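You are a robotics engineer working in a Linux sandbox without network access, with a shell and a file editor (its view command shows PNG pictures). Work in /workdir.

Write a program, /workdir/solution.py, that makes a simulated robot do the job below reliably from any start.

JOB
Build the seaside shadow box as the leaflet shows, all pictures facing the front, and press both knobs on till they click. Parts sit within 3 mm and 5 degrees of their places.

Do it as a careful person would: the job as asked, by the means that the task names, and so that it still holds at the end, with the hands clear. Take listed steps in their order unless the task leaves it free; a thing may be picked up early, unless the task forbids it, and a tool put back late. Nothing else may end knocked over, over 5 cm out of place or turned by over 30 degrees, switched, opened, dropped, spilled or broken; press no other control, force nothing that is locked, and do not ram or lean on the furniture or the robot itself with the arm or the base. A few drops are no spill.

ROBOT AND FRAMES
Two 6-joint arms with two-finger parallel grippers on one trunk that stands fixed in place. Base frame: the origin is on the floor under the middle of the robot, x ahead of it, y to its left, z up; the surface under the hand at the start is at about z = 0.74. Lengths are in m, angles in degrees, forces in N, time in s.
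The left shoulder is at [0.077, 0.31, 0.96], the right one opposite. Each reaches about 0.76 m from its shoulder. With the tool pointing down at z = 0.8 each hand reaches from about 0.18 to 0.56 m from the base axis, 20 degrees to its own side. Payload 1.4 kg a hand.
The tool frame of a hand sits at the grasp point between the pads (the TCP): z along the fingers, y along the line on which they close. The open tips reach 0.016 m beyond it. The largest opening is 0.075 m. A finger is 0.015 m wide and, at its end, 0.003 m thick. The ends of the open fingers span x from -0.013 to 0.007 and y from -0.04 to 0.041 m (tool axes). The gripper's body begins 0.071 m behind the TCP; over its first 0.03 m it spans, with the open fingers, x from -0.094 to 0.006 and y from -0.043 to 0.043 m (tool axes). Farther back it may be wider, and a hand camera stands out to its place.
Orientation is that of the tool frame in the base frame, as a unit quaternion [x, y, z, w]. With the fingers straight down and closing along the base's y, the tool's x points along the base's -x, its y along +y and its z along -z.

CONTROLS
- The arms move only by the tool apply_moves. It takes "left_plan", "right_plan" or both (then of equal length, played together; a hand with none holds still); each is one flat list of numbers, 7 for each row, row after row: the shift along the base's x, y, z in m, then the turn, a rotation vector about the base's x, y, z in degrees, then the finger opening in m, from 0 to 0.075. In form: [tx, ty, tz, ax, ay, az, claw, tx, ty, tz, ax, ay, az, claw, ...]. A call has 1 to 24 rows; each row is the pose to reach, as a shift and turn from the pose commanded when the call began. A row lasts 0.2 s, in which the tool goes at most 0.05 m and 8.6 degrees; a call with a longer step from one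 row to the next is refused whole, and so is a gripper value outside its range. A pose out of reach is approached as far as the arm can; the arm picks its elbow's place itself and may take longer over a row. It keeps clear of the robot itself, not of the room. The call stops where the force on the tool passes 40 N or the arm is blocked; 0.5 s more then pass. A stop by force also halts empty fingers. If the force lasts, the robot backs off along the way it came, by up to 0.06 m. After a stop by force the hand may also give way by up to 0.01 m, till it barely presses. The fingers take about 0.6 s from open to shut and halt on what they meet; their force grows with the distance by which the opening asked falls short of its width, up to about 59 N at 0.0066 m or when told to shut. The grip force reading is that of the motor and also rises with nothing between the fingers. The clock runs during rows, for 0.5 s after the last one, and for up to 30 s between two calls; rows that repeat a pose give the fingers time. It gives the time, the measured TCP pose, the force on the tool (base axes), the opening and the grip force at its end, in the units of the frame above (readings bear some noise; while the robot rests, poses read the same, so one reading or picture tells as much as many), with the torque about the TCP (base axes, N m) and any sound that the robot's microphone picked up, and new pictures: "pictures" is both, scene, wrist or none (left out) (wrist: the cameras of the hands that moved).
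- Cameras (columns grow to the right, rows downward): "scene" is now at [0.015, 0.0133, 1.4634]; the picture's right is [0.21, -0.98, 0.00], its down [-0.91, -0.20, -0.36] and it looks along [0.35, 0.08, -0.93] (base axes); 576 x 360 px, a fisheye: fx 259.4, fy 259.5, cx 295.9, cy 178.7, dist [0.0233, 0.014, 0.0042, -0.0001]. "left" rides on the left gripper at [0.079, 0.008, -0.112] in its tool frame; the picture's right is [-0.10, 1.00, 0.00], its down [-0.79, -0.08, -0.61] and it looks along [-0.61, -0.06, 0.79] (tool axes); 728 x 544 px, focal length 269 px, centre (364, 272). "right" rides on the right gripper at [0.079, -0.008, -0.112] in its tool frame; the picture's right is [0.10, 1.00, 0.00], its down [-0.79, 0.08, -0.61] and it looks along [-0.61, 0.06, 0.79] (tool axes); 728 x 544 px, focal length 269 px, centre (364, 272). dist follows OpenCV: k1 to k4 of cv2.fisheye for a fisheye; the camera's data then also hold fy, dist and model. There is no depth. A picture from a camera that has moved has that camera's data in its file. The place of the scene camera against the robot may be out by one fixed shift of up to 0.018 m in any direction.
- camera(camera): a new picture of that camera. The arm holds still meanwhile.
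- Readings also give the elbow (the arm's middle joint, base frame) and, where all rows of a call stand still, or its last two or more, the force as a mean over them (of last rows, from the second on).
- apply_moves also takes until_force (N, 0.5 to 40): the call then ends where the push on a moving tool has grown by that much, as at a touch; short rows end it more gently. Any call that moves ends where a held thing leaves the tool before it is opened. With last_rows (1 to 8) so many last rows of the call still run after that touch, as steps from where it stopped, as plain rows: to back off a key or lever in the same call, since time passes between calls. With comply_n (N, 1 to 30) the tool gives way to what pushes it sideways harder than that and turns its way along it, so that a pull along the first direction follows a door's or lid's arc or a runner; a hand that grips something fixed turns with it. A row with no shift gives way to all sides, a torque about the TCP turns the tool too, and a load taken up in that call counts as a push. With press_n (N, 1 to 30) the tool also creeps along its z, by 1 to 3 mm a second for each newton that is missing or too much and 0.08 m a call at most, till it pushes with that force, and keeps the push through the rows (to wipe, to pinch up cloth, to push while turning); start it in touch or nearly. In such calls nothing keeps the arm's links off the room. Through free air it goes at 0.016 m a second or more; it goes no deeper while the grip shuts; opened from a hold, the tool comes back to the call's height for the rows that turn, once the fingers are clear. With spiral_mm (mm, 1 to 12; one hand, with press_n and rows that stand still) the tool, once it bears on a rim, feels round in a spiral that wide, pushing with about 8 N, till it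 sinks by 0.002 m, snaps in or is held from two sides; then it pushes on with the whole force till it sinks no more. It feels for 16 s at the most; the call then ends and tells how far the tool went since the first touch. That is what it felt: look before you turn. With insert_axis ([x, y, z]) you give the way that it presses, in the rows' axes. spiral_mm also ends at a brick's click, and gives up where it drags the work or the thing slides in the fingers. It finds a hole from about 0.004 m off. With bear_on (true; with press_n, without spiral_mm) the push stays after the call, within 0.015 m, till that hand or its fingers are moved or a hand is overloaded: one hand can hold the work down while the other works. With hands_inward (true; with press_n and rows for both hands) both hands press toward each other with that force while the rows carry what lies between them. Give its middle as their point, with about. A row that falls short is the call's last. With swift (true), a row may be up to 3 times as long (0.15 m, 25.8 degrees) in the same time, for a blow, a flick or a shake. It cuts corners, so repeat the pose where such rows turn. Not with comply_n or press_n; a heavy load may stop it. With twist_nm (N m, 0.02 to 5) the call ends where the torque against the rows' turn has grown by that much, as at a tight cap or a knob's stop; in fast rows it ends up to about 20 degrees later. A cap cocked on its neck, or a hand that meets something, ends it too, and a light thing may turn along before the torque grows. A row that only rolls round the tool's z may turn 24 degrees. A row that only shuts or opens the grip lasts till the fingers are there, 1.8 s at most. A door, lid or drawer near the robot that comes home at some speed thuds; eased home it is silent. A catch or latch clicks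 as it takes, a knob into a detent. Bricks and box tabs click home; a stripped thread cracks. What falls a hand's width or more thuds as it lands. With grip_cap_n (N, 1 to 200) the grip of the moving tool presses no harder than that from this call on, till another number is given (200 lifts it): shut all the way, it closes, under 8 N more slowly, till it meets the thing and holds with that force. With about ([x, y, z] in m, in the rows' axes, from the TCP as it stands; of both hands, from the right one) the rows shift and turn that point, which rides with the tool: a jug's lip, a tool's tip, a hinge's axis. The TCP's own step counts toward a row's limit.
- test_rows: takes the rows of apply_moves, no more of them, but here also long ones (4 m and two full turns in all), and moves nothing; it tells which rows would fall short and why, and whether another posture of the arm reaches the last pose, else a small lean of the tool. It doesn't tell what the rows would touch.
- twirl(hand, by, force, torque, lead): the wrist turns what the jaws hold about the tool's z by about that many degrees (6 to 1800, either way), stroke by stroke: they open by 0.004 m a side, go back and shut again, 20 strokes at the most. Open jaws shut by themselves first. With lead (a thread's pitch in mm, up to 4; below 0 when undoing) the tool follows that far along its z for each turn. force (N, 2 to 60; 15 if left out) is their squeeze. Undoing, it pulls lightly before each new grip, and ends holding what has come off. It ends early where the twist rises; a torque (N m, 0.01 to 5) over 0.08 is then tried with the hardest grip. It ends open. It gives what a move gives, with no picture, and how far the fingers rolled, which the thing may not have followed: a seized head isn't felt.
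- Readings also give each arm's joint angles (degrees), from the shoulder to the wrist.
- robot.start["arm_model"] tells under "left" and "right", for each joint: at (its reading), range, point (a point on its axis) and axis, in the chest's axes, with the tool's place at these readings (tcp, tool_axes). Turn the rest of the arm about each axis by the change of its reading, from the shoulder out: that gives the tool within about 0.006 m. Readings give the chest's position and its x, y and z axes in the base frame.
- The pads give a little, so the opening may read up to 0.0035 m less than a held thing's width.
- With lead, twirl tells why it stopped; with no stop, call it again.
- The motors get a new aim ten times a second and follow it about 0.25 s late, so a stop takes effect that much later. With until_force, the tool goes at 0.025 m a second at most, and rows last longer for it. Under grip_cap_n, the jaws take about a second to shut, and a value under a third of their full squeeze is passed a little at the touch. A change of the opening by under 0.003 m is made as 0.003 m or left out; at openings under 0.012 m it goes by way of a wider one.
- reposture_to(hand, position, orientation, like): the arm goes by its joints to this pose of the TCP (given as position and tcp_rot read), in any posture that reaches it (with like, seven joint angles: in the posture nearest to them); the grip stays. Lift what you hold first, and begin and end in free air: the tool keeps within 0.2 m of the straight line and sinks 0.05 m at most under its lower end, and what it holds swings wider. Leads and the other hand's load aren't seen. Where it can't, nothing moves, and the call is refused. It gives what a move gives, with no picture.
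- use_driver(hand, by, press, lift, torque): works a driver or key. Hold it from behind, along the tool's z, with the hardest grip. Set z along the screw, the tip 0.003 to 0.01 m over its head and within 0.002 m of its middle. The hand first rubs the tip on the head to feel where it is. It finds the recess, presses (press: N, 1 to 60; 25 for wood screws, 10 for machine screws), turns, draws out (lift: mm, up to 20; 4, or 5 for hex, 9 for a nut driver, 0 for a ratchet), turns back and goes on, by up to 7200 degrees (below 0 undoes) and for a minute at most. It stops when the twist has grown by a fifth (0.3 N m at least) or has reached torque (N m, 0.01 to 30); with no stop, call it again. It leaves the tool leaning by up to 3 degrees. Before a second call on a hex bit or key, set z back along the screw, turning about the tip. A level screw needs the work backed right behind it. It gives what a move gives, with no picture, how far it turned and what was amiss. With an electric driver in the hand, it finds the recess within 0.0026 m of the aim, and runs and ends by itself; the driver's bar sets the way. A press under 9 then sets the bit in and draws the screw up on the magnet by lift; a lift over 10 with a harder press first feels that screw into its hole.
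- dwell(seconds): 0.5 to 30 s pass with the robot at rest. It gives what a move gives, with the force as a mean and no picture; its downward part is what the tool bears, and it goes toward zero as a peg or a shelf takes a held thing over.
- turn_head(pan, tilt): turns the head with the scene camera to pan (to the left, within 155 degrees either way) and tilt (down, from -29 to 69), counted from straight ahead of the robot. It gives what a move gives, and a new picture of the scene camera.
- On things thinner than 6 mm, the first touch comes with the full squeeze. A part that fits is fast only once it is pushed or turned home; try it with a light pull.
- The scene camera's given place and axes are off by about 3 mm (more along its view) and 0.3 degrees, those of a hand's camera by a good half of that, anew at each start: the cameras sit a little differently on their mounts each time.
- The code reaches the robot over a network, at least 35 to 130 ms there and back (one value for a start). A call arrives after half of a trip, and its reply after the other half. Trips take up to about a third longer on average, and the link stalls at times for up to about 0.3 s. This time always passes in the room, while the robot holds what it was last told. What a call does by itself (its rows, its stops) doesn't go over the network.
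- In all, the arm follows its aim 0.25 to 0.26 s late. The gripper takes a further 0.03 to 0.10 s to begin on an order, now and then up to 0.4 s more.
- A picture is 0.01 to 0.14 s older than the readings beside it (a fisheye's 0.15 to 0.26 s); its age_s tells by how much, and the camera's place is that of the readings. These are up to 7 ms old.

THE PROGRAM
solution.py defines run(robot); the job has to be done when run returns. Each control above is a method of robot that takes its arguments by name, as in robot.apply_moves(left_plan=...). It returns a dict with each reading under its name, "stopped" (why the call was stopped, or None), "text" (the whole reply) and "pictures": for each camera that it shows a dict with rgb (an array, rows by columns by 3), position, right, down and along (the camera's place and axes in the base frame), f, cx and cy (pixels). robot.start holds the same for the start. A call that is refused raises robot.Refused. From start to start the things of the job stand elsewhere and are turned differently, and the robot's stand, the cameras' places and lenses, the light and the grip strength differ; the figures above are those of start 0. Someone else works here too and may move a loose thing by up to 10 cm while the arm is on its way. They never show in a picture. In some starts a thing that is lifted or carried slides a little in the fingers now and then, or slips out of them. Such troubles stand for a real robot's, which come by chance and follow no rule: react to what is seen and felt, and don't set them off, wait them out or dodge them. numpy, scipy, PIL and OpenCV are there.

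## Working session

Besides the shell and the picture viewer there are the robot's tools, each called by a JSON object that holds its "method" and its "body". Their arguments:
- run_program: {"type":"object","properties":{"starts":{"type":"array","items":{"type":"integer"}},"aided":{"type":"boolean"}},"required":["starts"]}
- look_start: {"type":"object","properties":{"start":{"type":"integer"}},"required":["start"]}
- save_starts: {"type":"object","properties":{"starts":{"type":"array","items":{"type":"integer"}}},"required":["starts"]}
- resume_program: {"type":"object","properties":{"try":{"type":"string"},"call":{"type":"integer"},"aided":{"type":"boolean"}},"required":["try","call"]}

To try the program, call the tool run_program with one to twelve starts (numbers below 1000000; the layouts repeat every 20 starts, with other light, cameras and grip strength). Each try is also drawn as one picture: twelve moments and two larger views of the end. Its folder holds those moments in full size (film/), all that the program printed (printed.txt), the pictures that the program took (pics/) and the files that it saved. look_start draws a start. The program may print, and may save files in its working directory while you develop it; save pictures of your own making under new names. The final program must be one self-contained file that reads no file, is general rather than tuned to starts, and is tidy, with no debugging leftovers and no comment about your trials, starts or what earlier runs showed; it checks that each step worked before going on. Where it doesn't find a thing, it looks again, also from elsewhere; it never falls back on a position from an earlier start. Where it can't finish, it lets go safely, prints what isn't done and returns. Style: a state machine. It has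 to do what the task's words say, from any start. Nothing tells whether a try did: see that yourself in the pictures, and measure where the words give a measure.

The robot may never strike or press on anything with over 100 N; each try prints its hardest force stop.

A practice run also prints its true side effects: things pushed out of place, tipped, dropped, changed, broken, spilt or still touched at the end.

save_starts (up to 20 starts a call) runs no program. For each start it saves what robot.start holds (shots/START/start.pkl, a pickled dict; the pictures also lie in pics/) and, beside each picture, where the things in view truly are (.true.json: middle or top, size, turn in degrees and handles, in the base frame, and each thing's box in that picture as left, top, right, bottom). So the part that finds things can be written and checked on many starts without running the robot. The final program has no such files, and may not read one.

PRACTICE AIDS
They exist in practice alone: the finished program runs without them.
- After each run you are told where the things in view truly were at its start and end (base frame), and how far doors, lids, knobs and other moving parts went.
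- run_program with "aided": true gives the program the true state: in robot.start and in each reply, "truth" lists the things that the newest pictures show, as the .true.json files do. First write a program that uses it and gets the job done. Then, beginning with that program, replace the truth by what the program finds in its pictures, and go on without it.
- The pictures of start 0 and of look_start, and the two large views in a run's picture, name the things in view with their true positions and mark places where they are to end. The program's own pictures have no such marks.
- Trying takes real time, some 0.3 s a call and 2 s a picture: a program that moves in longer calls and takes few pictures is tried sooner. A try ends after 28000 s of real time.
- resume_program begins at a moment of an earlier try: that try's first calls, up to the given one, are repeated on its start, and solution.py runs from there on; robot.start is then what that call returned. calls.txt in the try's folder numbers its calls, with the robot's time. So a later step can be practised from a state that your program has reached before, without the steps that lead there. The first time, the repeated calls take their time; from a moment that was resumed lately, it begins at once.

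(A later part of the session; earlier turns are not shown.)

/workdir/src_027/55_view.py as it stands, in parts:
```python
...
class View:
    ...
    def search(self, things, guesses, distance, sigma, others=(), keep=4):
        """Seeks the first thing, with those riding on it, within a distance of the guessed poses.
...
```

View /workdir/v/a.png

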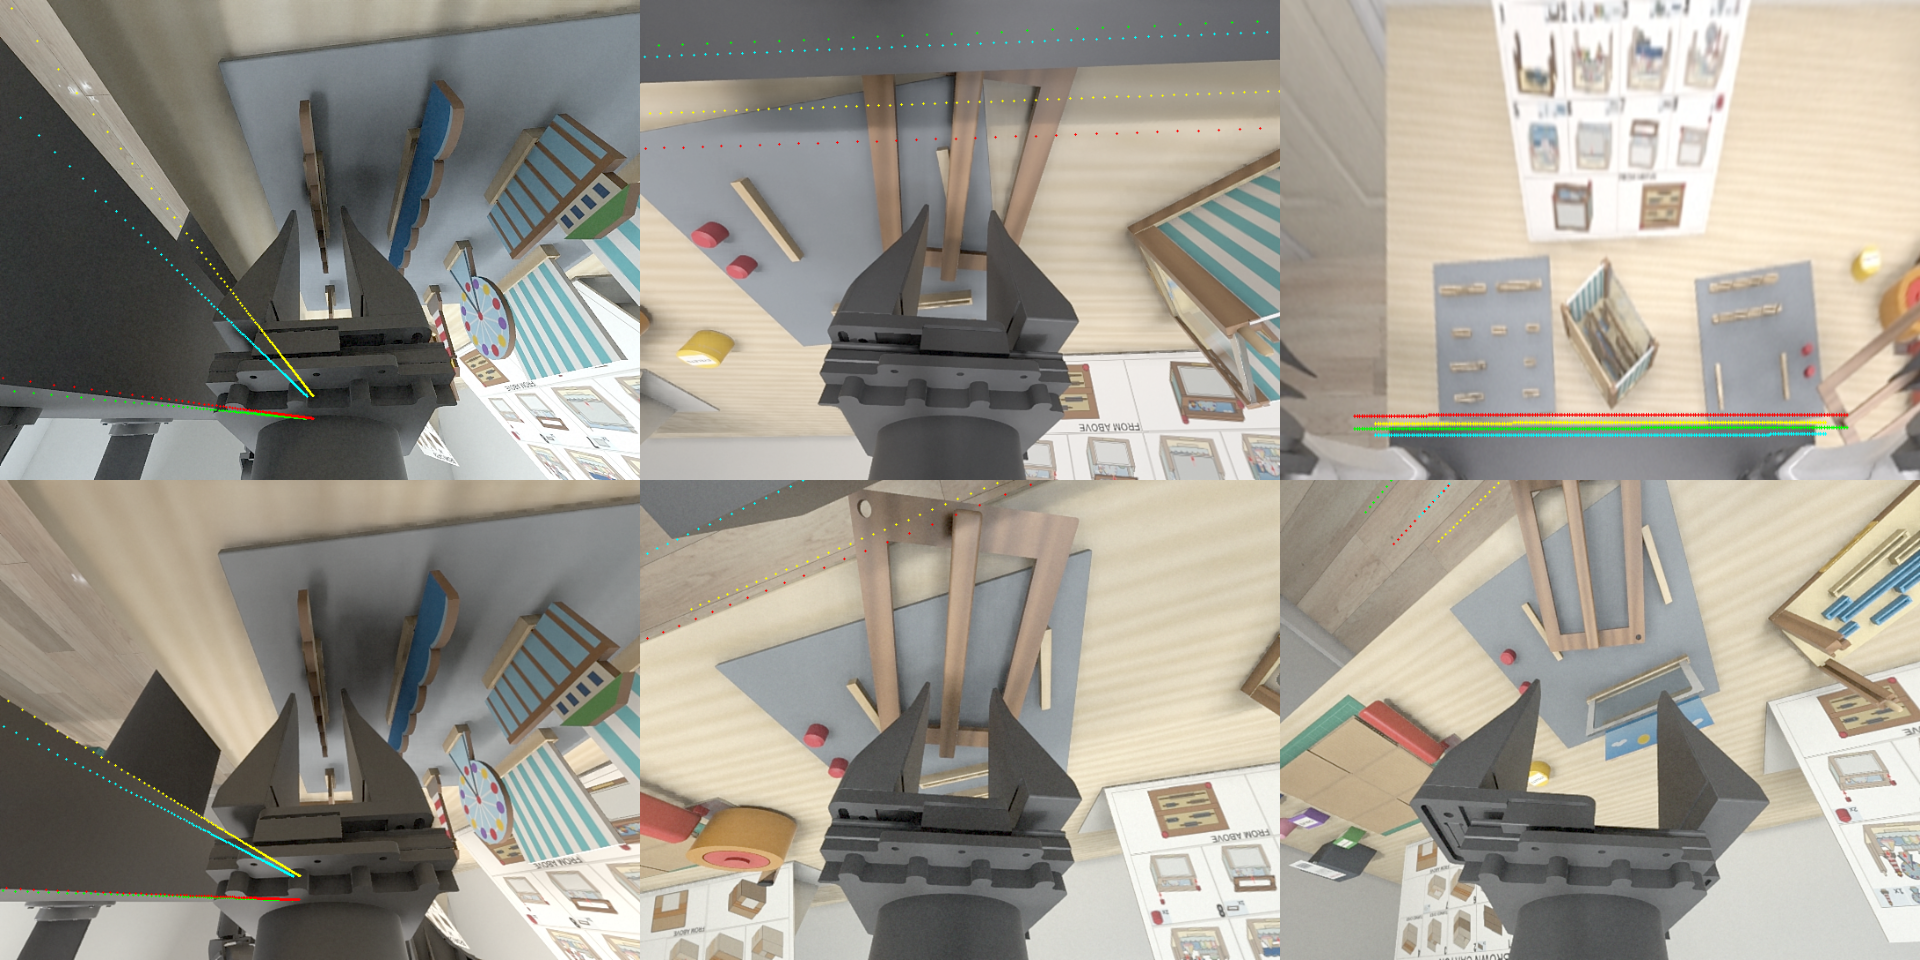

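```bash
cd /workdir && grep -n -B12 -A14 "left the tool" runs/027_start42/log.txt | cut -c1-230 | head -50; echo; grep -n -B10 -A22 "left the tool" runs/027_start45/log.txt | cut -c1-230 | head -50
```

```text
664- 510 1393 STATE pick back knob x0 lean0 yaw-165
665- 512 1399   reach right (0.314 -0.529 0.796) (0.8 -0.2 0.9)(-0.4 -0.7 -0.1) q (-37 32 107 41 88 -50) off (0.8 0.0 0.4 -0.0 2.4 -1.4) w41.6
666- 513 1400   look#136R panel board  500:0.98:0.97 d2.8 (4.3 -0.5 -0.2)(-0.3 -1.2 -0.1) err(4 -4 -1) y-0.4 t0/0 
667- 513 1400     spot back knob 141:1.00 d0.9 (-0.6 0.9 -0.0)(0.0 -0.0 -0.0) err(3 -4 -0) y21.0 t0/0 => 
668- 513 1400   settle 0 (-0.8 -2.4 2.9)(-1.3 0.1 -0.1) -> (-0.8 -2.4 2.9)(-1.3 0.1 -0.1)
669- 514 1402   glide (-2.1 -0.2 -1.1)(-0.1 0.4 0.1) w41.6 F(0.1 -0.4 1.3) T(0.01 0.04 0.03)
670- 515 1403   look#137R panel board  500:0.99:0.98 d1.1 (-0.3 -0.0 -0.0)(-0.1 -0.1 0.2) err(4 -4 -1) y-0.4 t0/0 
671- 515 1403     spot back knob 156:1.00 d0.8 (0.4 0.3 0.0)(-0.0 -0.0 0.0) err(3 -4 -0) y21.0 t0/0 => 
672- 517 1405   settle 2 (-1.6 0.3 -3.2)(-0.2 0.6 0.3) -> (0.2 -0.2 0.6)(-0.3 -0.2 0.0)
673- 518 1407   jaws 16.8 (-0.2 -0.1 0.1)(0.0 0.0 -0.0) F(-0.7 0.1 0.6) T(-0.01 0.05 0.04)
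674- 519 1409   glide (0.2 -1.1 1.0)(-0.2 -0.1 -0.0) w16.8 F(0.6 -0.3 -2.2) T(-0.03 -0.01 -0.01)
675- 519 1409 STATE carry back knob 
676: 520 1412    TEXT ['stopped in row 6 (right hand): the held thing left the tool; the commanded pose is now the measured one']
677- 521 1414   wait
678: 521 1414 TROUBLE the right arm was stopped: stopped in row 6 (right hand): the held thing left the tool; the commanded pose is now the measured one
679- 521 1414 STATE recover back knob 
680- 522 1415   jaws 28.0 (0.2 0.7 -1.0)(-0.1 -0.3 -0.2) F(0.1 -0.1 0.0) T(0.00 0.01 0.00)
681- 523 1416   jaws 0.0 (0.1 0.1 0.0)(0.0 0.0 -0.0) F(0.5 -0.3 0.3) T(-0.03 -0.01 -0.05)
682- 524 1417   jaws 11.9 (0.0 -0.1 -0.0)(-0.0 0.0 -0.0) F(-0.3 -0.0 0.0) T(0.00 -0.02 -0.05)
683- 524 1417 STATE survey back knob 
684- 525 1421   reach right (0.186 -0.480 0.990) (3.1 -0.1 -0.0)(-0.0 -0.6 -0.1) q (-57 -3 105 78 88 1) off (0.8 0.1 0.5 0.1 2.1 -1.4) w11.9
685- 526 1424   seek back knob True (0.310 -0.531 0.747) -0 err(3 -8 -0) y28.0 t0/0
686- 526 1424 STATE pick back knob x0 lean0 yaw-165
687- 527 1429   reach right (0.312 -0.531 0.796) (0.0 -0.6 0.4)(0.2 -0.1 -0.0) q (-38 32 108 40 88 -51) off (0.7 0.1 0.5 0.1 2.1 -1.4) w42.0
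688- 528 1430   look#139R panel board  500:0.99:0.99 d3.6 (-0.0 -0.6 -0.2)(-0.4 -0.7 0.1) err(4 -5 -1) y-0.4 t0/0 
689- 528 1430     spot back knob 140:1.00 d2.7 (-0.2 3.4 0.0)(-0.0 -0.0 -0.0) err(3 -5 -0) y28.0 t0/0 => (-361.3 378.7 -102.3)(-0.0 0.0 -127.7)
690- 529 1431   settle 1 (0.9 2.8 1.5)(-0.3 0.6 -0.0) -> (0.1 0.2 0.1)(-0.3 -0.1 -0.1)
691- 530 1432   glide (-0.0 0.5 0.9)(-0.2 -0.1 -0.1) w42.0 F(-0.1 0.0 1.3) T(0.05 0.02 0.01)
692- 531 1433   look#140R panel board  500:0.99:0.99 d1.3 (0.1 -0.1 -0.0)(-0.1 -0.1 0.0) err(4 -5 -1) y-0.4 t0/0 

593- 464 1422   look#120R panel board  500:1.00:1.00 d4.5 (-1.5 -3.6 -2.7)(-0.6 0.0 0.3) err(3 -5 -1) y-0.3 t0/0 
594- 464 1422     spot top frame 500:0.94 d1.1 (-0.1 0.2 -0.3)(-0.0 0.0 0.0) err(3 -4 -0) y-0.3 t8/8 => 
595- 465 1424   settle 1 (0.6 -3.4 -2.6)(-0.3 -0.2 0.4) -> (0.3 0.2 0.1)(0.8 -0.5 0.0)
596- 466 1425   glide (-1.5 -1.0 -0.8)(0.2 0.2 0.1) w38.1 F(-0.2 0.8 1.5) T(0.08 0.04 0.01)
597- 467 1426   look#121R panel board  500:0.99:0.99 d1.7 (0.6 -0.7 -0.2)(-0.1 -0.1 -0.1) err(3 -5 -1) y-0.3 t0/0 
598- 467 1426     spot top frame 500:0.92 d1.4 (0.1 -0.2 -0.3)(-0.0 0.1 0.0) err(3 -5 -0) y-0.3 t8/8 => 
599- 469 1428   settle 2 (0.1 -1.4 -2.7)(0.1 0.0 -0.2) -> (-0.4 0.3 0.6)(0.4 -0.9 0.2)
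600- 470 1430   jaws 13.3 (0.3 0.2 0.0)(0.0 0.0 -0.4) F(-1.1 0.6 0.8) T(-0.03 -0.05 -0.03)
601- 471 1432   glide (-0.5 -1.1 -0.7)(-0.2 0.3 0.0) w13.3 F(0.2 -0.1 -0.9) T(0.04 -0.02 -0.01)
602- 471 1432 STATE carry top frame 
603: 472 1437    TEXT ['heard: thud', 'stopped in row 10 (right hand): the held thing left the tool; the commanded pose is now the measured one']
604- 473 1438   wait
605: 473 1438 TROUBLE the right arm was stopped: stopped in row 10 (right hand): the held thing left the tool; the commanded pose is now the measured one
606- 473 1438 STATE recover top frame 
607- 474 1439   jaws 28.1 (-1.5 0.5 -0.8)(0.1 -0.4 -0.1) F(0.0 -0.1 0.0) T(0.00 -0.02 0.04)
608- 475 1441   jaws 0.0 (0.0 0.0 0.0)(-0.0 0.0 0.0) F(-0.2 -0.1 0.0) T(0.02 -0.04 0.05)
609- 476 1442   jaws 11.8 (-0.1 -0.0 -0.0)(-0.1 -0.1 0.1) F(0.1 -0.0 0.2) T(0.00 0.02 -0.01)
610- 476 1442 STATE survey top frame 
611- 477 1446   reach right (0.186 -0.480 0.990) (1.3 0.4 1.0)(0.2 -0.1 -0.1) q (-55 -2 105 78 89 1) off (0.3 -0.0 0.1 -0.8 1.2 -0.8) w11.8
612- 478 1449   seek top frame True (0.257 -0.329 0.752) -82 err(1 -5 3) y-0.3 t7/8
613- 478 1449 STATE pick top frame x0 lean0 yaw180
614- 479 1454   reach right (0.254 -0.330 0.811) (1.2 0.9 0.1)(0.2 -0.2 -0.0) q (-22 -4 151 27 86 62) off (0.4 -0.0 0.1 -0.8 1.2 -0.8) w38.1
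615- 480 1455   look#123R panel board  500:0.99:0.99 d4.5 (-0.9 -1.4 -1.1)(-0.2 -0.1 0.1) err(3 -5 -1) y-0.2 t0/0 
616- 480 1455     spot top frame 500:0.92 d3.8 (1.2 1.7 -3.5)(0.4 -0.1 0.4) err(3 -6 -1) y0.1 t7/8 => (-246.7 -179.3 -95.3)(3.3 -8.4 -120.8)
617- 480 1455   settle 0 (2.4 2.2 -3.5)(0.4 -0.4 0.4) -> (2.4 2.2 -3.5)(0.4 -0.4 0.4)
618- 481 1458   glide (-0.2 1.2 0.8)(0.3 -0.1 -0.1) w38.1 F(0.1 -1.1 2.1) T(0.01 0.01 0.00)
619- 482 1459   look#124R panel board  500:0.96:0.96 d1.7 (1.5 -0.5 -0.2)(-0.0 -0.1 -0.2) err(2 -6 -1) y-0.3 t0/0 
620- 482 1459     spot top frame 500:0.88 d1.4 (0.4 -0.1 -0.1)(0.1 0.1 -0.0) err(3 -6 -1) y0.1 t8/8 => (-246.9 -179.5 -95.3)(3.4 -8.4 -120.8)
621- 484 1461   settle 2 (1.7 1.1 -1.1)(0.5 -0.2 -0.4) -> (0.2 0.3 0.1)(0.3 0.2 -0.1)
622- 485 1463   jaws 13.3 (-0.4 0.0 -0.1)(-0.1 0.1 0.2) F(-0.5 0.3 -0.1) T(0.03 0.02 0.01)
623- 486 1466   glide (-0.9 -1.2 -0.1)(-0.4 0.3 0.2) w13.3 F(0.4 0.3 -1.5) T(0.04 0.02 0.01)
624- 486 1466 STATE carry top frame 
625- 488 1479   reach right (0.338 -0.034 0.905) (-0.9 -1.0 1.2)(0.1 0.5 0.1) q (43 37 73 70 89 5) off (0.4 -0.0 0.1 -0.9 1.1 -0.8) w12.9
626- 489 1480   look#125R box  500:0.79:0.89 d3.8 (-0.4 -2.2 1.8)(-0.5 0.1 -0.0) err(2 -4 0) y0.1 t0/0 
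627- 490 1482   look#126R box  500:0.81:0.90 d0.4 (0.0 -0.0 0.1)(0.0 -0.0 -0.0) err(2 -4 0) y0.1 t0/0 
```

```bash
cd /workdir && cat src/30_track.py | sed -n 1,204p; grep -h "spot top frame\|spot .* knob" runs/02[467]_start*/log.txt | awk '{for(i=1;i<=NF;i++) if($i ~ /^[0-9]+:[01]\.[0-9]+$/){split($i,a,":"); if(a[2]<0.5) print $0}}' | cut -c1-170 | head -40
```

```text
# ---------------------------------------------------------------------------
# Comparing a rendered view with a real picture
# ---------------------------------------------------------------------------
BEHIND = 0.85  # what has less than this share of a thing's nearness lies well behind it
CHANNELS = np.array([[0.33, 0.45, 0.22], [1.5, -1.5, 0.0], [-0.6, -0.6, 1.2]], np.float32)


def features(rgb, blur=0.7):
    """Log brightness and two log colour ratios: steps in them hardly depend on the light."""
    return cv2.transform(np.log(cv2.GaussianBlur(rgb.astype(np.float32), (0, 0), blur) + 14), CHANNELS)


def gradients(image):
    return (cv2.Sobel(image, cv2.CV_32F, 1, 0, scale=0.125), cv2.Sobel(image, cv2.CV_32F, 0, 1, scale=0.125))


def sample(image, x, y):
    return cv2.remap(image, x.astype(np.float32), y.astype(np.float32), cv2.INTER_LINEAR,
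                     borderMode=cv2.BORDER_REPLICATE)


class Picture:
    """A pinhole picture, with its features at full, half and quarter size."""

    def __init__(self, rgb, lens):
        self.rgb, self.lens, self.levels = rgb, lens, {}

    def level(self, shrink):
        if shrink not in self.levels:
            lens = self.lens.scaled(1 / shrink)
            whole = self.rgb[:lens.height * shrink, :lens.width * shrink]
            small = cv2.resize(whole, (lens.width, lens.height), interpolation=cv2.INTER_AREA)
            self.levels[shrink] = lens, features(small)
        return self.levels[shrink]


def camera_pose(shot):
    axes = np.array([shot["right"], shot["down"], shot["along"]]).T
    return pose(shot["position"], Rotation.from_matrix(axes).as_matrix())


def hand_picture(shot):
    height, width = shot["rgb"].shape[:2]
    return Picture(shot["rgb"], Lens(shot["f"], shot["cx"] - 0.5, shot["cy"] - 0.5, width, height))


def overhead_picture(shot):
    """The fisheye's picture as a pinhole camera in its place would take it, looking straight down; and that pose."""
    lens = Lens(320, 340, 400, 680, 380)
    overhead = pose(shot["position"], np.array([[0, -1, 0], [-1, 0, 0], [0, 0, -1.0]]))
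    pixels = np.mgrid[:lens.height, :lens.width][::-1].reshape(2, -1).T
    rays = lens.rays(pixels) @ (inverse(camera_pose(shot)) @ overhead)[:3, :3].T
    radius = np.hypot(rays[:, 0], rays[:, 1]) + 1e-9
    angle = np.arctan2(radius, rays[:, 2])
    scale = angle * np.polyval([*shot["dist"][::-1], 1], angle ** 2) / radius
    x, y = (shot[centre] - 0.5 + shot[focal] * rays[:, k] * scale
            for k, (centre, focal) in enumerate((("cx", "f"), ("cy", "fy"))))
    maps = (values.reshape(lens.height, lens.width).astype(np.float32) for values in (x, y))
    return Picture(cv2.remap(shot["rgb"], *maps, cv2.INTER_CUBIC, borderMode=cv2.BORDER_REPLICATE), lens), overhead


def window_round(items, camera, lens, margin):
    """The part of the picture in which the items lie, or None."""
    points = np.vstack([apply(inverse(camera) @ T, mesh.packed().corners) for mesh, T in items])
    if points[:, 2].max() < 0.02:
        return None
    pixels = lens.project(points)
    x0, y0 = np.maximum(pixels.min(0) - margin, 0).astype(int)
    x1, y1 = np.minimum(pixels.max(0) + margin, (lens.width, lens.height)).astype(int)
    return (x0, y0, x1, y1) if min(x1 - x0, y1 - y0) > 8 else None


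class Edges:
    """Points on the edges of a rendered view, and how well the picture matches them when shifted.

    targets are the items whose edges count, others only stand in front or behind, and
    no point is used that a screen (a part of the robot) may hide.
    """
    STEP = 0.5

    def __init__(self, picture, camera, targets, others=(), screens=(), shrink=1, reach=4, most=500):
        lens, real = picture.level(shrink)
        self.count = 0
        window = window_round(targets, camera, lens, 8)
        if window is None:
            return
        crop = lens.cropped(*window)
        colour, owner, nearness = render([*targets, *others, *screens], camera, crop, 2 if shrink < 4 else 3)
        drawn = features(colour)
        gx, gy = gradients(drawn)
        xx, xy, yy = (np.einsum("ijk,ijk->ij", a, b) for a, b in ((gx, gx), (gx, gy), (gy, gy)))
        strength = np.sqrt(xx + yy)
        usable = strength > 0.045
        screening = cv2.dilate(nearness * (owner >= len(targets) + len(others)), disc_kernel(max(2, 4 // shrink)))
        usable &= screening < BEHIND * cv2.dilate(nearness * (owner < len(targets)), np.ones((3, 3)))
        usable[:4] = usable[-4:] = usable[:, :4] = usable[:, -4:] = False
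        v, u = np.nonzero(usable)
        if not len(u):
            return
        angle = 0.5 * np.arctan2(2 * xy[v, u], xx[v, u] - yy[v, u])
        normal = np.c_[np.cos(angle), np.sin(angle)]
        across = np.rint(normal).astype(int)
        ridge = ((strength[v, u] >= strength[v + across[:, 1], u + across[:, 0]])
                 & (strength[v, u] > strength[v - across[:, 1], u - across[:, 0]]))
        u, v, normal = u[ridge], v[ridge], normal[ridge]
        around = np.array([(0, 0), (1, 0), (-1, 0), (0, 1), (0, -1), (1, 1), (1, -1), (-1, 1), (-1, -1)])
        us, vs = u[:, None] + around[:, 0], v[:, None] + around[:, 1]
        pick = np.arange(len(u)), nearness[vs, us].argmax(1)
        item, near = owner[vs, us][pick], nearness[vs, us][pick]
        chosen = []
        for number in range(len(targets)):
            own = np.flatnonzero(item == number)
            chosen.append(own[np.random.default_rng(0).permutation(len(own))[:most]])
        chosen = np.concatenate(chosen)
        self.count = len(chosen)
        if not self.count:
            return
        self.item, self.normal = item[chosen], normal[chosen]
        local = np.c_[u, v][chosen].astype(float)
        self.pixel = local + window[:2]
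        self.point = crop.rays(local) / near[chosen, None]
        self.focal = lens.f
        self.shifts = np.arange(-reach, reach + 0.01, self.STEP)
        self._match(drawn, local, real, reach)

    def _slopes(self, image, pixels, half):
        """The change of the features across each edge, smoothed along it."""
        steps = np.arange(-half - self.STEP, half + self.STEP + 0.01, self.STEP)
        nx, ny = self.normal[:, :1], self.normal[:, 1:]
        values = sum(sample(image, pixels[:, :1] + nx * steps - ny * side, pixels[:, 1:] + ny * steps + nx * side)
                     for side in (-1.2, 0, 1.2)) / 3
        return (values[:, 2:] - values[:, :-2]) / (2 * self.STEP)

    def _match(self, drawn, local, real, reach, half=3.0):
        """Scores each shift. Where the colours agree the brightness may step the wrong way, as it does in shadows."""
        taper = np.exp(-0.5 * (np.arange(-half, half + 0.01, self.STEP) / 2.0) ** 2).astype(np.float32)
        wanted, seen = self._slopes(drawn, local, half), self._slopes(real, self.pixel, half + reach)
        windows = np.lib.stride_tricks.sliding_window_view(seen, len(taper), 1)
        products = np.einsum("nsct,ntc->cns", windows, wanted * taper[:, None])
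        light, colour = products[0], products[1] + products[2]
        product = colour + np.maximum(light, np.minimum(-0.7 * light, 2 * colour))
        energy = np.lib.stride_tricks.sliding_window_view((seen ** 2).sum(2), len(taper), 1) @ taper
        self.contrast = np.sqrt((wanted ** 2).sum(2) @ taper)
        floor = (0.22 * self.contrast[:, None]) ** 2 + 0.035 ** 2
        self.score = product / (self.contrast[:, None] * np.sqrt(energy + floor))

    def peaks(self, expected, spread):
        """For each point, the best match near the expected shift: its shift and its score."""
        rows = np.arange(self.count)
        inner = self.score[:, 1:-1]
        summit = (inner >= self.score[:, :-2]) & (inner > self.score[:, 2:])
        merit = np.where(summit, inner - 0.15 * ((self.shifts[1:-1] - expected[:, None]) / spread) ** 2, -1e9)
        best = merit.argmax(1) + 1
        before, at, after = (self.score[rows, best + k] for k in (-1, 0, 1))
        fraction = np.clip(0.5 * (after - before) / np.maximum(2 * at - before - after, 1e-6), -1, 1)
        return self.shifts[best] + fraction * self.STEP, np.where(summit.any(1), at, 0)

    def solve(self, maps, blurs, prior, start, trusted):
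        """The step that best lays the edges on the picture, given a prior (information, mean 0).

        For each target, maps holds its step in the camera's frame for a unit of each unknown,
        blurs the spread of that step which no picture removes, and trusted whether to use it.
        start is the step that the rendering already contains. Gives the whole step, the
        information that the picture adds, and each point's agreement from 0 to 1.
        """
        slopes = pixel_slopes(self.point, self.normal, self.focal)
        members = [np.flatnonzero(self.item == number) for number in range(len(maps))]
        step, expected = np.zeros(len(start)), np.zeros(self.count)
        spread = max(self.shifts[-1] * 0.6, 1.0)
        for _ in range(9):
            found, score = self.peaks(expected, spread)
            agreement = np.clip((score - 0.3) / 0.4, 0, 1) / (1 + ((found - expected) / (0.8 * spread)) ** 2) ** 2
            weighted = slopes * (0.8 * agreement * np.minimum(self.contrast / 0.3, 1))[:, None]
            information, pull = np.zeros(prior.shape), -prior @ start
            for own, moves, blur, used in zip(members, maps, blurs, trusted):
                if used and len(own):
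                    sharp = weighted[own].T @ slopes[own]
                    softened = moves.T @ np.linalg.inv(np.eye(6) + sharp @ blur)
                    information += softened @ sharp @ moves
                    pull += softened @ (weighted[own].T @ found[own])
            step = np.linalg.solve(information + prior, pull)
            expected = (slopes * (maps @ step)[self.item]).sum(1)
            spread = max(spread * 0.7, 0.9)
        return start + step, information, np.clip((score - 0.3) / 0.3, 0, 1) * (np.abs(found - expected) < 1.2)


def pixel_slopes(points, directions, focal):
    """How far points move along directions in the picture, in pixels, for a step in the camera's frame."""
    x, y, z = np.atleast_2d(points).T
    nx, ny = np.asarray(directions, float).T
    by_shift = focal * np.c_[nx / z, ny / z, -(nx * x + ny * y) / z ** 2]
    return np.c_[by_shift, np.cross(points, by_shift)]


def disc_kernel(radius):
    return cv2.getStructuringElement(cv2.MORPH_ELLIPSE, (2 * radius + 1, 2 * radius + 1))


def direction_field(image):
    """Gradients scaled to about unit length wherever there is an edge."""
    field = np.dstack(gradients(image))
    return field / np.sqrt((field ** 2).sum(2, keepdims=True) + 0.06 ** 2)


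 721 2244     spot front knob 134:0.16 d4.6 (0.0 0.0 0.0)(0.0 0.0 0.0) err(73 -76 851) y-14.7 t0/90 => (0.0 -0.0 2.8)(0.0 0.0 0.0)
 722 2246     spot front knob 132:0.16 d11.8 (0.0 0.0 0.0)(0.0 0.0 0.0) err(73 -76 851) y-14.7 t0/90 => (0.0 -0.0 2.8)(0.0 0.0 0.0)
 577 1738     spot front knob 126:0.00 d5.0 (0.0 0.0 0.0)(-0.0 -0.0 -0.0) err(7 13 1) y-76.9 t0/90 => (0.0 0.0 3.0)(0.0 0.0 0.0)
 578 1740     spot front knob 139:0.20 d12.1 (0.0 0.0 0.0)(0.0 -0.0 0.0) err(7 13 1) y-76.9 t0/90 => (0.0 0.0 3.0)(0.0 0.0 0.0)
 516 1575     spot back knob 140:0.07 d5.1 (0.0 0.0 0.0)(0.0 -0.0 0.0) err(15 20 2) y-84.7 t0/90 => (0.0 -0.0 3.0)(0.0 0.0 0.0)
 517 1576     spot back knob 122:0.11 d12.2 (0.0 0.0 0.0)(0.0 -0.0 -0.0) err(15 20 2) y-84.7 t0/90 => (0.0 -0.0 3.0)(0.0 0.0 0.0)
 579 1651     spot top frame 500:0.06 d7.4 (0.0 0.0 0.0)(0.0 0.0 0.0) err(0 -2 -7) y1.0 t2/38 => (-0.9 4.3 50.2)(0.7 1.4 -1.1)
 616 1818     spot top frame 500:0.16 d10.5 (0.0 0.0 0.0)(0.0 0.0 0.0) err(-2 -3 -6) y-0.7 t3/20 => (10.5 7.5 35.5)(0.8 -3.4 -0.8)
 564 1514     spot front knob 100:0.42 d1.1 (0.0 -0.0 -0.2)(-0.1 -0.1 0.0) err(5 -5 -4) y-39.5 t0/1 => (2.1 0.4 16.2)(-0.1 -0.4 0.4)
```

```bash
cd /workdir && for f in runs/0*/log.txt; do n=$(grep -c "STATE pick" $f); s=$(awk '/STATE/{st=$0} /TROUBLE.*(left the tool|slipped out)/{print "   ", st, "|", substr($0,1,90)}' $f | cut -c1-170); if [ -n "$s" ]; then echo "$f picks $n"; echo "$s"; fi; done; echo total picks $(cat runs/0*/log.txt | grep -c "STATE pick"); grep -l "thud" runs/0*/log.txt
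```

```text
runs/012_start3/log.txt picks 1
      28   76 STATE insert surf  |   30   83 TROUBLE the left arm was stopped: stopped in row 13 (left hand): the held thing 
runs/026_start36/log.txt picks 15
     449 1359 STATE carry top frame  |  451 1365 TROUBLE the right arm was stopped: stopped in row 4 (right hand): the held thing
runs/027_start42/log.txt picks 15
     519 1409 STATE carry back knob  |  521 1414 TROUBLE the right arm was stopped: stopped in row 6 (right hand): the held thing
runs/027_start45/log.txt picks 15
     471 1432 STATE carry top frame  |  473 1438 TROUBLE the right arm was stopped: stopped in row 10 (right hand): the held thin
total picks 688
runs/022_start9/log.txt
runs/026_start19/log.txt
runs/027_start45/log.txt
```

```bash
cd /workdir && for r in runs/02[0-7]_start*; do echo $r $(grep -h "STATE insert" $r/log.txt | python3 -c "
import sys,re
o=[]
for l in sys.stdin:
    m=re.search(r'insert (.*) in hand \((\S+) (\S+) (\S+)\)\((\S+) (\S+) (\S+)\)',l)
    if m and (abs(float(m[4]))>2.4 or abs(float(m[6]))>2.5): o.append('%s z%s p%s;'%(m[1],m[4],m[6]))
print(*o)"); done
```

```text
runs/020_start6
runs/021_start15 wave z4.0 p-0.7; big wheel z2.5 p0.4; left side panel z4.9 p1.0;
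runs/021_start4
runs/021_start6 big wheel z0.6 p-3.3; sky z-2.9 p0.1; back knob z2.9 p0.1;
runs/021_start9
runs/022_start10 front knob z-0.8 p2.9; back knob z4.5 p1.5;
runs/022_start4
runs/022_start8 front knob z4.6 p0.7;
runs/022_start9
runs/023_start9
runs/024_start11
runs/024_start12 front knob z2.5 p1.4;
runs/024_start13 left side panel z6.1 p-1.6; pane z-3.9 p-0.2;
runs/024_start14 big wheel z2.6 p0.8; right side panel z3.0 p-1.9; sky z4.0 p-1.8; pane z4.3 p-1.8; top frame z4.1 p-0.5;
runs/024_start16
runs/024_start17 pane z-7.9 p-1.0; pane z4.3 p-4.8; pane z11.5 p-3.4;
runs/024_start18
runs/024_start9
runs/025_start13
runs/026_start19 front knob z5.5 p0.1;
runs/026_start21
runs/026_start29 wave z3.6 p-0.7; pier z2.7 p-3.4; left side panel z4.6 p-0.8; front knob z3.5 p0.9;
runs/026_start31 left side panel z4.9 p-1.0; sky z6.1 p-0.3;
runs/026_start33 sky z4.4 p0.3; front knob z2.7 p1.3;
runs/026_start36 top frame z3.2 p-0.4; front knob z2.5 p0.1;
runs/026_start37 left side panel z5.8 p-1.5; sky z2.5 p0.1; pane z4.5 p-0.8; top frame z6.6 p-1.0; back knob z3.9 p0.1;
runs/026_start38 sky z3.4 p-1.0; top frame z2.8 p-1.4; back knob z5.9 p1.8;
runs/027_start40
runs/027_start42 surf z2.9 p-0.7; beach huts z3.3 p-1.7; wave z2.8 p-0.0; pane z5.8 p-0.9;
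runs/027_start43 top frame z1.8 p-11.4;
runs/027_start44
runs/027_start45 right side panel z2.5 p-0.1; top frame z3.3 p-0.9;
runs/027_start46 top frame z3.8 p-1.6;
runs/027_start47 top frame z1.6 p-20.5; top frame z1.6 p-20.5;
runs/027_start49
runs/027_start50 front knob z3.7 p-0.4;
runs/027_start55 big wheel z2.6 p-0.4;
runs/027_start58
runs/027_start59grep: runs/023_start9/log.txt: No such file or directory
```

```bash
cd /workdir && ls -d runs/03*; grep -A9 "variant 1" runs/032*/log.txt | cut -c11-190 | grep -v "look#" | head -90
```

```text
runs/030_start50
runs/031_start50
runs/032_start50
STATE release exp 1 variant 1 (-0.9 0.1 -0.0)(-4.1 0.6 0.2)
   down (-1.2 -0.4 0.7)(-0.3 -0.2 -0.0) F(-2.3 1.9 -1.0) T(-0.08 0.03 0.01)
  settle 1 (0.0 0.0 0.0)(4.1 -0.6 -0.2) -> (0.3 0.5 -0.7)(0.3 0.2 0.0)
   relax (-0.7 -0.4 1.4)(-0.5 -0.2 0.2) F(-0.4 0.7 0.3) T(0.01 0.00 0.00)
    spot big wheel 169:0.93 d0.7 (-0.1 -0.0 0.0)(-0.0 0.1 0.1) err(6 -6 -1) y0.8 t1/1 => (-0.4 0.4 0.9)(-0.6 -0.1 0.4)
   down (-0.6 -0.3 0.8)(-0.2 -0.3 0.0) F(1.6 -1.0 0.2) T(-0.01 0.04 0.03)
  settle 1 (0.0 0.0 0.0)(0.5 0.1 -0.4) -> (0.2 0.6 0.1)(0.2 0.3 -0.0)
  TILT held 1 [0.373, -0.019, 0.798] (-0.8 0.3 0.8)(-0.3 -0.4 0.1) hand (0.3 -0.6 -0.0)(0.1 0.1 -0.1) w2.9
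  jaws 27.9 (-0.4 -0.4 0.1)(-0.2 -0.0 0.1) F(1.3 -0.8 -0.1) T(-0.02 0.02 0.02)

STATE release exp 3 variant 1 (-0.3 -0.1 0.1)(0.2 0.4 0.3)
  settle 0 (0.0 0.0 0.0)(-0.2 -0.4 -0.3) -> (0.0 0.0 0.0)(-0.2 -0.4 -0.3)
   relax (0.1 -0.2 0.3)(0.2 0.5 0.3) F(-0.1 -0.6 0.3) T(0.02 -0.02 0.02)
    spot big wheel 215:0.78 d0.7 (-0.0 0.0 0.0)(-0.0 0.0 0.1) err(6 -5 -1) y0.7 t0/0 => (-0.2 0.1 0.1)(0.2 0.5 0.4)
  settle 0 (0.0 0.0 -0.0)(-0.2 -0.5 -0.4) -> (0.0 0.0 -0.0)(-0.2 -0.5 -0.4)
  TILT held 0 [0.373, -0.02, 0.797] (-0.2 0.1 0.1)(0.2 0.5 0.4) hand (0.0 -0.0 0.0)(-0.0 -0.0 -0.0) w2.9
  jaws 27.9 (-0.2 -0.4 -0.0)(-0.0 0.1 -0.1) F(1.0 -1.2 0.4) T(-0.01 0.02 0.02)
  TILT OPEN 1 0 [0.373, -0.02, 0.797]  hand (-0.0 -0.0 -0.0)(-0.0 -0.0 -0.0) w27.9
  jaws 12.0 (-0.1 -0.5 -0.1)(-0.0 0.1 -0.1) F(1.0 -1.0 0.1) T(-0.02 0.03 0.00)

STATE release exp 5 variant 1 (-0.4 0.1 0.3)(-1.7 0.4 0.2)
   down (-0.3 -0.8 0.7)(-0.4 -1.0 -0.5) F(0.4 0.3 2.3) T(-0.04 0.04 -0.01)
  settle 1 (0.0 0.0 0.0)(1.7 -0.3 -0.2) -> (-0.0 1.0 -0.4)(0.4 1.0 0.5)
   relax (0.0 -0.3 0.7)(-0.4 -1.0 -0.3) F(-0.6 0.2 0.0) T(0.00 -0.06 0.04)
    spot big wheel 219:0.80 d0.7 (-0.2 -0.0 0.1)(-0.0 0.2 0.0) err(5 -6 -0) y1.0 t1/1 => (-0.3 0.0 0.5)(-0.4 -0.8 -0.4)
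  settle 0 (0.0 0.0 0.0)(0.4 0.8 0.4) -> (0.0 0.0 0.0)(0.4 0.8 0.4)
  TILT held 1 [0.373, -0.019, 0.797] (-0.3 0.0 0.5)(-0.4 -0.8 -0.4) hand (0.0 0.0 0.0)(0.0 0.0 0.0) w2.9
  jaws 27.9 (-0.1 -0.6 0.2)(0.0 -0.1 -0.1) F(0.1 0.3 -0.1) T(-0.02 -0.03 -0.03)
  TILT OPEN 1 0 [0.374, -0.02, 0.797]  hand (-0.0 0.3 0.3)(0.0 0.1 0.0) w27.9

STATE release exp 7 variant 1 (-0.1 0.2 0.9)(2.9 -0.1 0.1)
   down (0.5 0.3 1.1)(0.0 -0.3 -0.1) F(1.4 -3.2 -0.2) T(0.07 0.02 0.03)
  settle 1 (0.0 0.0 0.0)(-2.9 0.1 -0.1) -> (-0.5 -0.1 -0.2)(-0.0 0.3 0.1)
   relax (0.5 0.4 0.4)(0.0 -0.4 -0.1) F(-0.2 -0.4 -0.4) T(0.02 -0.04 0.00)
    spot big wheel 215:0.74 d0.7 (-0.3 0.1 0.1)(0.1 0.3 0.0) err(5 -5 -0) y0.1 t0/1 => (-1.0 -0.0 0.5)(0.2 -0.2 -0.3)
  settle 0 (0.0 0.0 0.0)(-0.2 0.2 0.3) -> (0.0 0.0 0.0)(-0.2 0.2 0.3)
  TILT held 1 [0.373, -0.02, 0.797] (-1.0 -0.0 0.5)(0.2 -0.2 -0.3) hand (-0.0 0.0 -0.0)(0.0 0.0 -0.0) w2.9
  jaws 27.9 (-0.5 -0.3 -1.3)(-0.1 0.0 0.0) F(-1.5 1.4 -0.3) T(-0.03 -0.04 -0.01)
  TILT OPEN 1 1 [0.373, -0.02, 0.797]  hand (-0.0 0.0 -1.2)(-0.1 -0.0 0.0) w27.9

STATE release exp 9 variant 1 (-0.3 0.3 0.1)(-1.4 0.1 0.1)
  settle 0 (0.0 0.0 0.0)(1.4 -0.1 -0.1) -> (0.0 0.0 0.0)(1.4 -0.1 -0.1)
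   relax (-0.2 -0.0 0.3)(-1.4 0.1 0.2) F(-1.1 0.8 -0.5) T(0.01 -0.06 0.03)
    spot big wheel 214:0.80 d0.7 (-0.0 0.0 0.1)(-0.0 0.1 0.1) err(6 -6 -0) y0.5 t1/2 => (-0.3 0.3 0.3)(-1.4 0.2 0.1)
   down (-0.6 -0.7 0.6)(-0.2 -0.9 -0.3) F(0.0 0.1 0.2) T(-0.04 -0.02 -0.03)
  settle 1 (-0.0 -0.0 0.0)(1.4 -0.2 -0.1) -> (0.3 1.0 -0.3)(0.2 0.9 0.3)
  TILT held 1 [0.373, -0.019, 0.797] (-0.5 -0.4 0.3)(-0.3 -1.0 -0.3) hand (0.0 -0.4 0.3)(0.1 0.1 0.0) w2.9
  jaws 27.9 (-0.4 -0.6 0.1)(0.0 0.0 -0.0) F(1.1 -0.9 -0.2) T(0.01 0.01 -0.02)
  TILT OPEN 1 0 [0.374, -0.02, 0.797]  hand (-0.2 -0.2 0.6)(0.2 0.2 0.0) w27.9

STATE release exp 11 variant 1 (-1.1 0.1 0.3)(-4.5 0.8 0.1)
   down (-1.4 -0.1 0.8)(-0.2 -0.2 0.0) F(-2.2 2.6 0.1) T(-0.03 0.02 -0.04)
  settle 1 (0.0 0.0 0.0)(4.5 -0.8 -0.1) -> (0.3 0.2 -0.5)(0.2 0.2 -0.0)
   relax (-0.7 -0.2 2.6)(-0.2 -0.2 0.0) F(-3.2 2.4 -0.8) T(0.02 -0.03 0.00)
    spot big wheel 173:0.92 d0.7 (-0.0 0.0 -0.0)(0.0 0.0 0.1) err(5 -6 0) y0.6 t1/1 => (-0.5 0.1 2.6)(-0.4 -0.2 0.2)
  settle 0 (0.0 0.0 0.0)(0.4 0.2 -0.2) -> (0.0 0.0 0.0)(0.4 0.2 -0.2)
  TILT held 1 [0.373, -0.019, 0.799] (-0.5 0.1 2.6)(-0.4 -0.2 0.2) hand (-0.0 0.0 -0.0)(0.0 0.0 0.0) w2.9
  jaws 27.9 (-0.2 -0.6 0.3)(-0.0 0.1 -0.0) F(-0.9 1.2 -0.2) T(0.00 -0.02 0.00)
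  TILT OPEN 1 0 [0.374, -0.02, 0.797]  hand (-0.1 0.2 -0.0)(0.0 0.0 0.0) w27.9

STATE release exp 13 variant 1 (-0.4 -0.2 -0.1)(-1.4 0.2 -0.1)
  settle 0 (0.0 0.0 0.0)(1.4 -0.2 0.1) -> (0.0 0.0 0.0)(1.4 -0.2 0.1)
   relax (-0.3 -0.4 -0.1)(-1.4 0.2 0.0) F(2.2 -1.8 0.4) T(0.03 0.02 0.06)
    spot big wheel 221:0.81 d0.7 (-0.2 -0.0 0.1)(-0.0 0.2 0.0) err(6 -5 -1) y0.3 t2/2 => (-0.6 -0.1 -0.0)(-1.5 0.4 -0.1)
   down (-0.6 -0.4 0.3)(-0.2 -1.0 -0.6) F(2.4 -0.7 0.8) T(-0.02 0.06 -0.03)
  settle 1 (0.0 0.0 0.0)(1.5 -0.4 0.1) -> (-0.0 0.3 -0.3)(0.2 1.0 0.6)
  TILT held 1 [0.372, -0.019, 0.797] (-0.9 -0.2 0.1)(-0.2 -1.0 -0.7) hand (0.3 -0.3 0.2)(0.1 0.0 0.0) w2.9
  jaws 27.9 (-0.2 -0.4 -0.1)(-0.1 0.0 -0.4) F(0.7 -0.2 -0.1) T(-0.01 0.06 -0.03)
  TILT OPEN 1 0 [0.373, -0.02, 0.797]  hand (0.5 -0.3 0.2)(0.1 -0.0 -0.3) w27.9

STATE release exp 15 variant 1 (-0.5 0.3 0.1)(3.2 0.3 -0.1)
   down (0.1 0.5 1.8)(-0.1 -0.3 -0.1) F(3.2 -4.6 0.7) T(0.06 -0.04 0.01)
  settle 1 (0.0 0.0 0.0)(-3.2 -0.3 0.1) -> (-0.6 -0.1 -1.7)(0.1 0.3 0.1)
   relax (0.1 0.2 1.3)(-0.1 -0.4 -0.1) F(-1.4 -0.2 -1.0) T(0.01 -0.02 0.03)
    spot big wheel 213:0.74 d0.7 (-0.1 0.1 0.0)(0.0 0.0 0.1) err(6 -5 -0) y0.2 t0/1 => (-0.6 0.1 1.1)(0.0 -0.4 -0.2)
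  settle 0 (0.0 0.0 0.0)(-0.0 0.4 0.2) -> (0.0 0.0 0.0)(-0.0 0.4 0.2)
  TILT held 1 [0.372, -0.02, 0.798] (-0.6 0.1 1.1)(0.0 -0.4 -0.2) hand (0.0 0.0 0.0)(0.0 0.0 0.0) w2.9
  jaws 27.9 (0.3 0.0 -0.2)(-0.1 0.1 0.1) F(-0.6 0.4 -0.7) T(-0.01 -0.02 -0.03)
  TILT OPEN 1 0 [0.373, -0.02, 0.797]  hand (0.3 -0.5 -0.0)(-0.1 -0.1 -0.0) w27.9

STATE release exp 17 variant 1 (-0.2 0.3 0.1)(-1.5 0.2 0.2)
   down (-0.2 -0.5 0.6)(-0.4 -0.9 -0.4) F(1.7 -1.1 0.7) T(0.01 0.06 -0.02)
  settle 1 (0.0 0.0 0.0)(1.5 -0.2 -0.2) -> (0.0 0.8 -0.5)(0.4 0.9 0.4)
   relax (0.6 0.0 0.5)(-0.4 -0.9 -0.2) F(0.7 -1.3 0.0) T(-0.01 -0.03 -0.01)
    spot big wheel 208:0.79 d0.7 (-0.0 -0.0 0.1)(-0.0 0.1 0.0) err(5 -6 -0) y0.0 t1/1 => (-0.1 -0.0 0.3)(-0.4 -0.8 -0.3)
  settle 0 (0.0 0.0 0.0)(0.4 0.8 0.3) -> (0.0 0.0 0.0)(0.4 0.8 0.3)
  TILT held 1 [0.373, -0.019, 0.797] (-0.1 -0.0 0.3)(-0.4 -0.8 -0.3) hand (-0.0 -0.0 -0.0)(0.0 0.0 -0.0) w2.9
  jaws 27.9 (-0.4 -0.1 -0.2)(-0.0 -0.0 -0.1) F(-0.3 0.3 -0.5) T(-0.06 0.02 -0.03)
  TILT OPEN 1 0 [0.374, -0.02, 0.797]  hand (-0.1 -0.2 0.0)(0.0 -0.0 -0.0) w27.9
```

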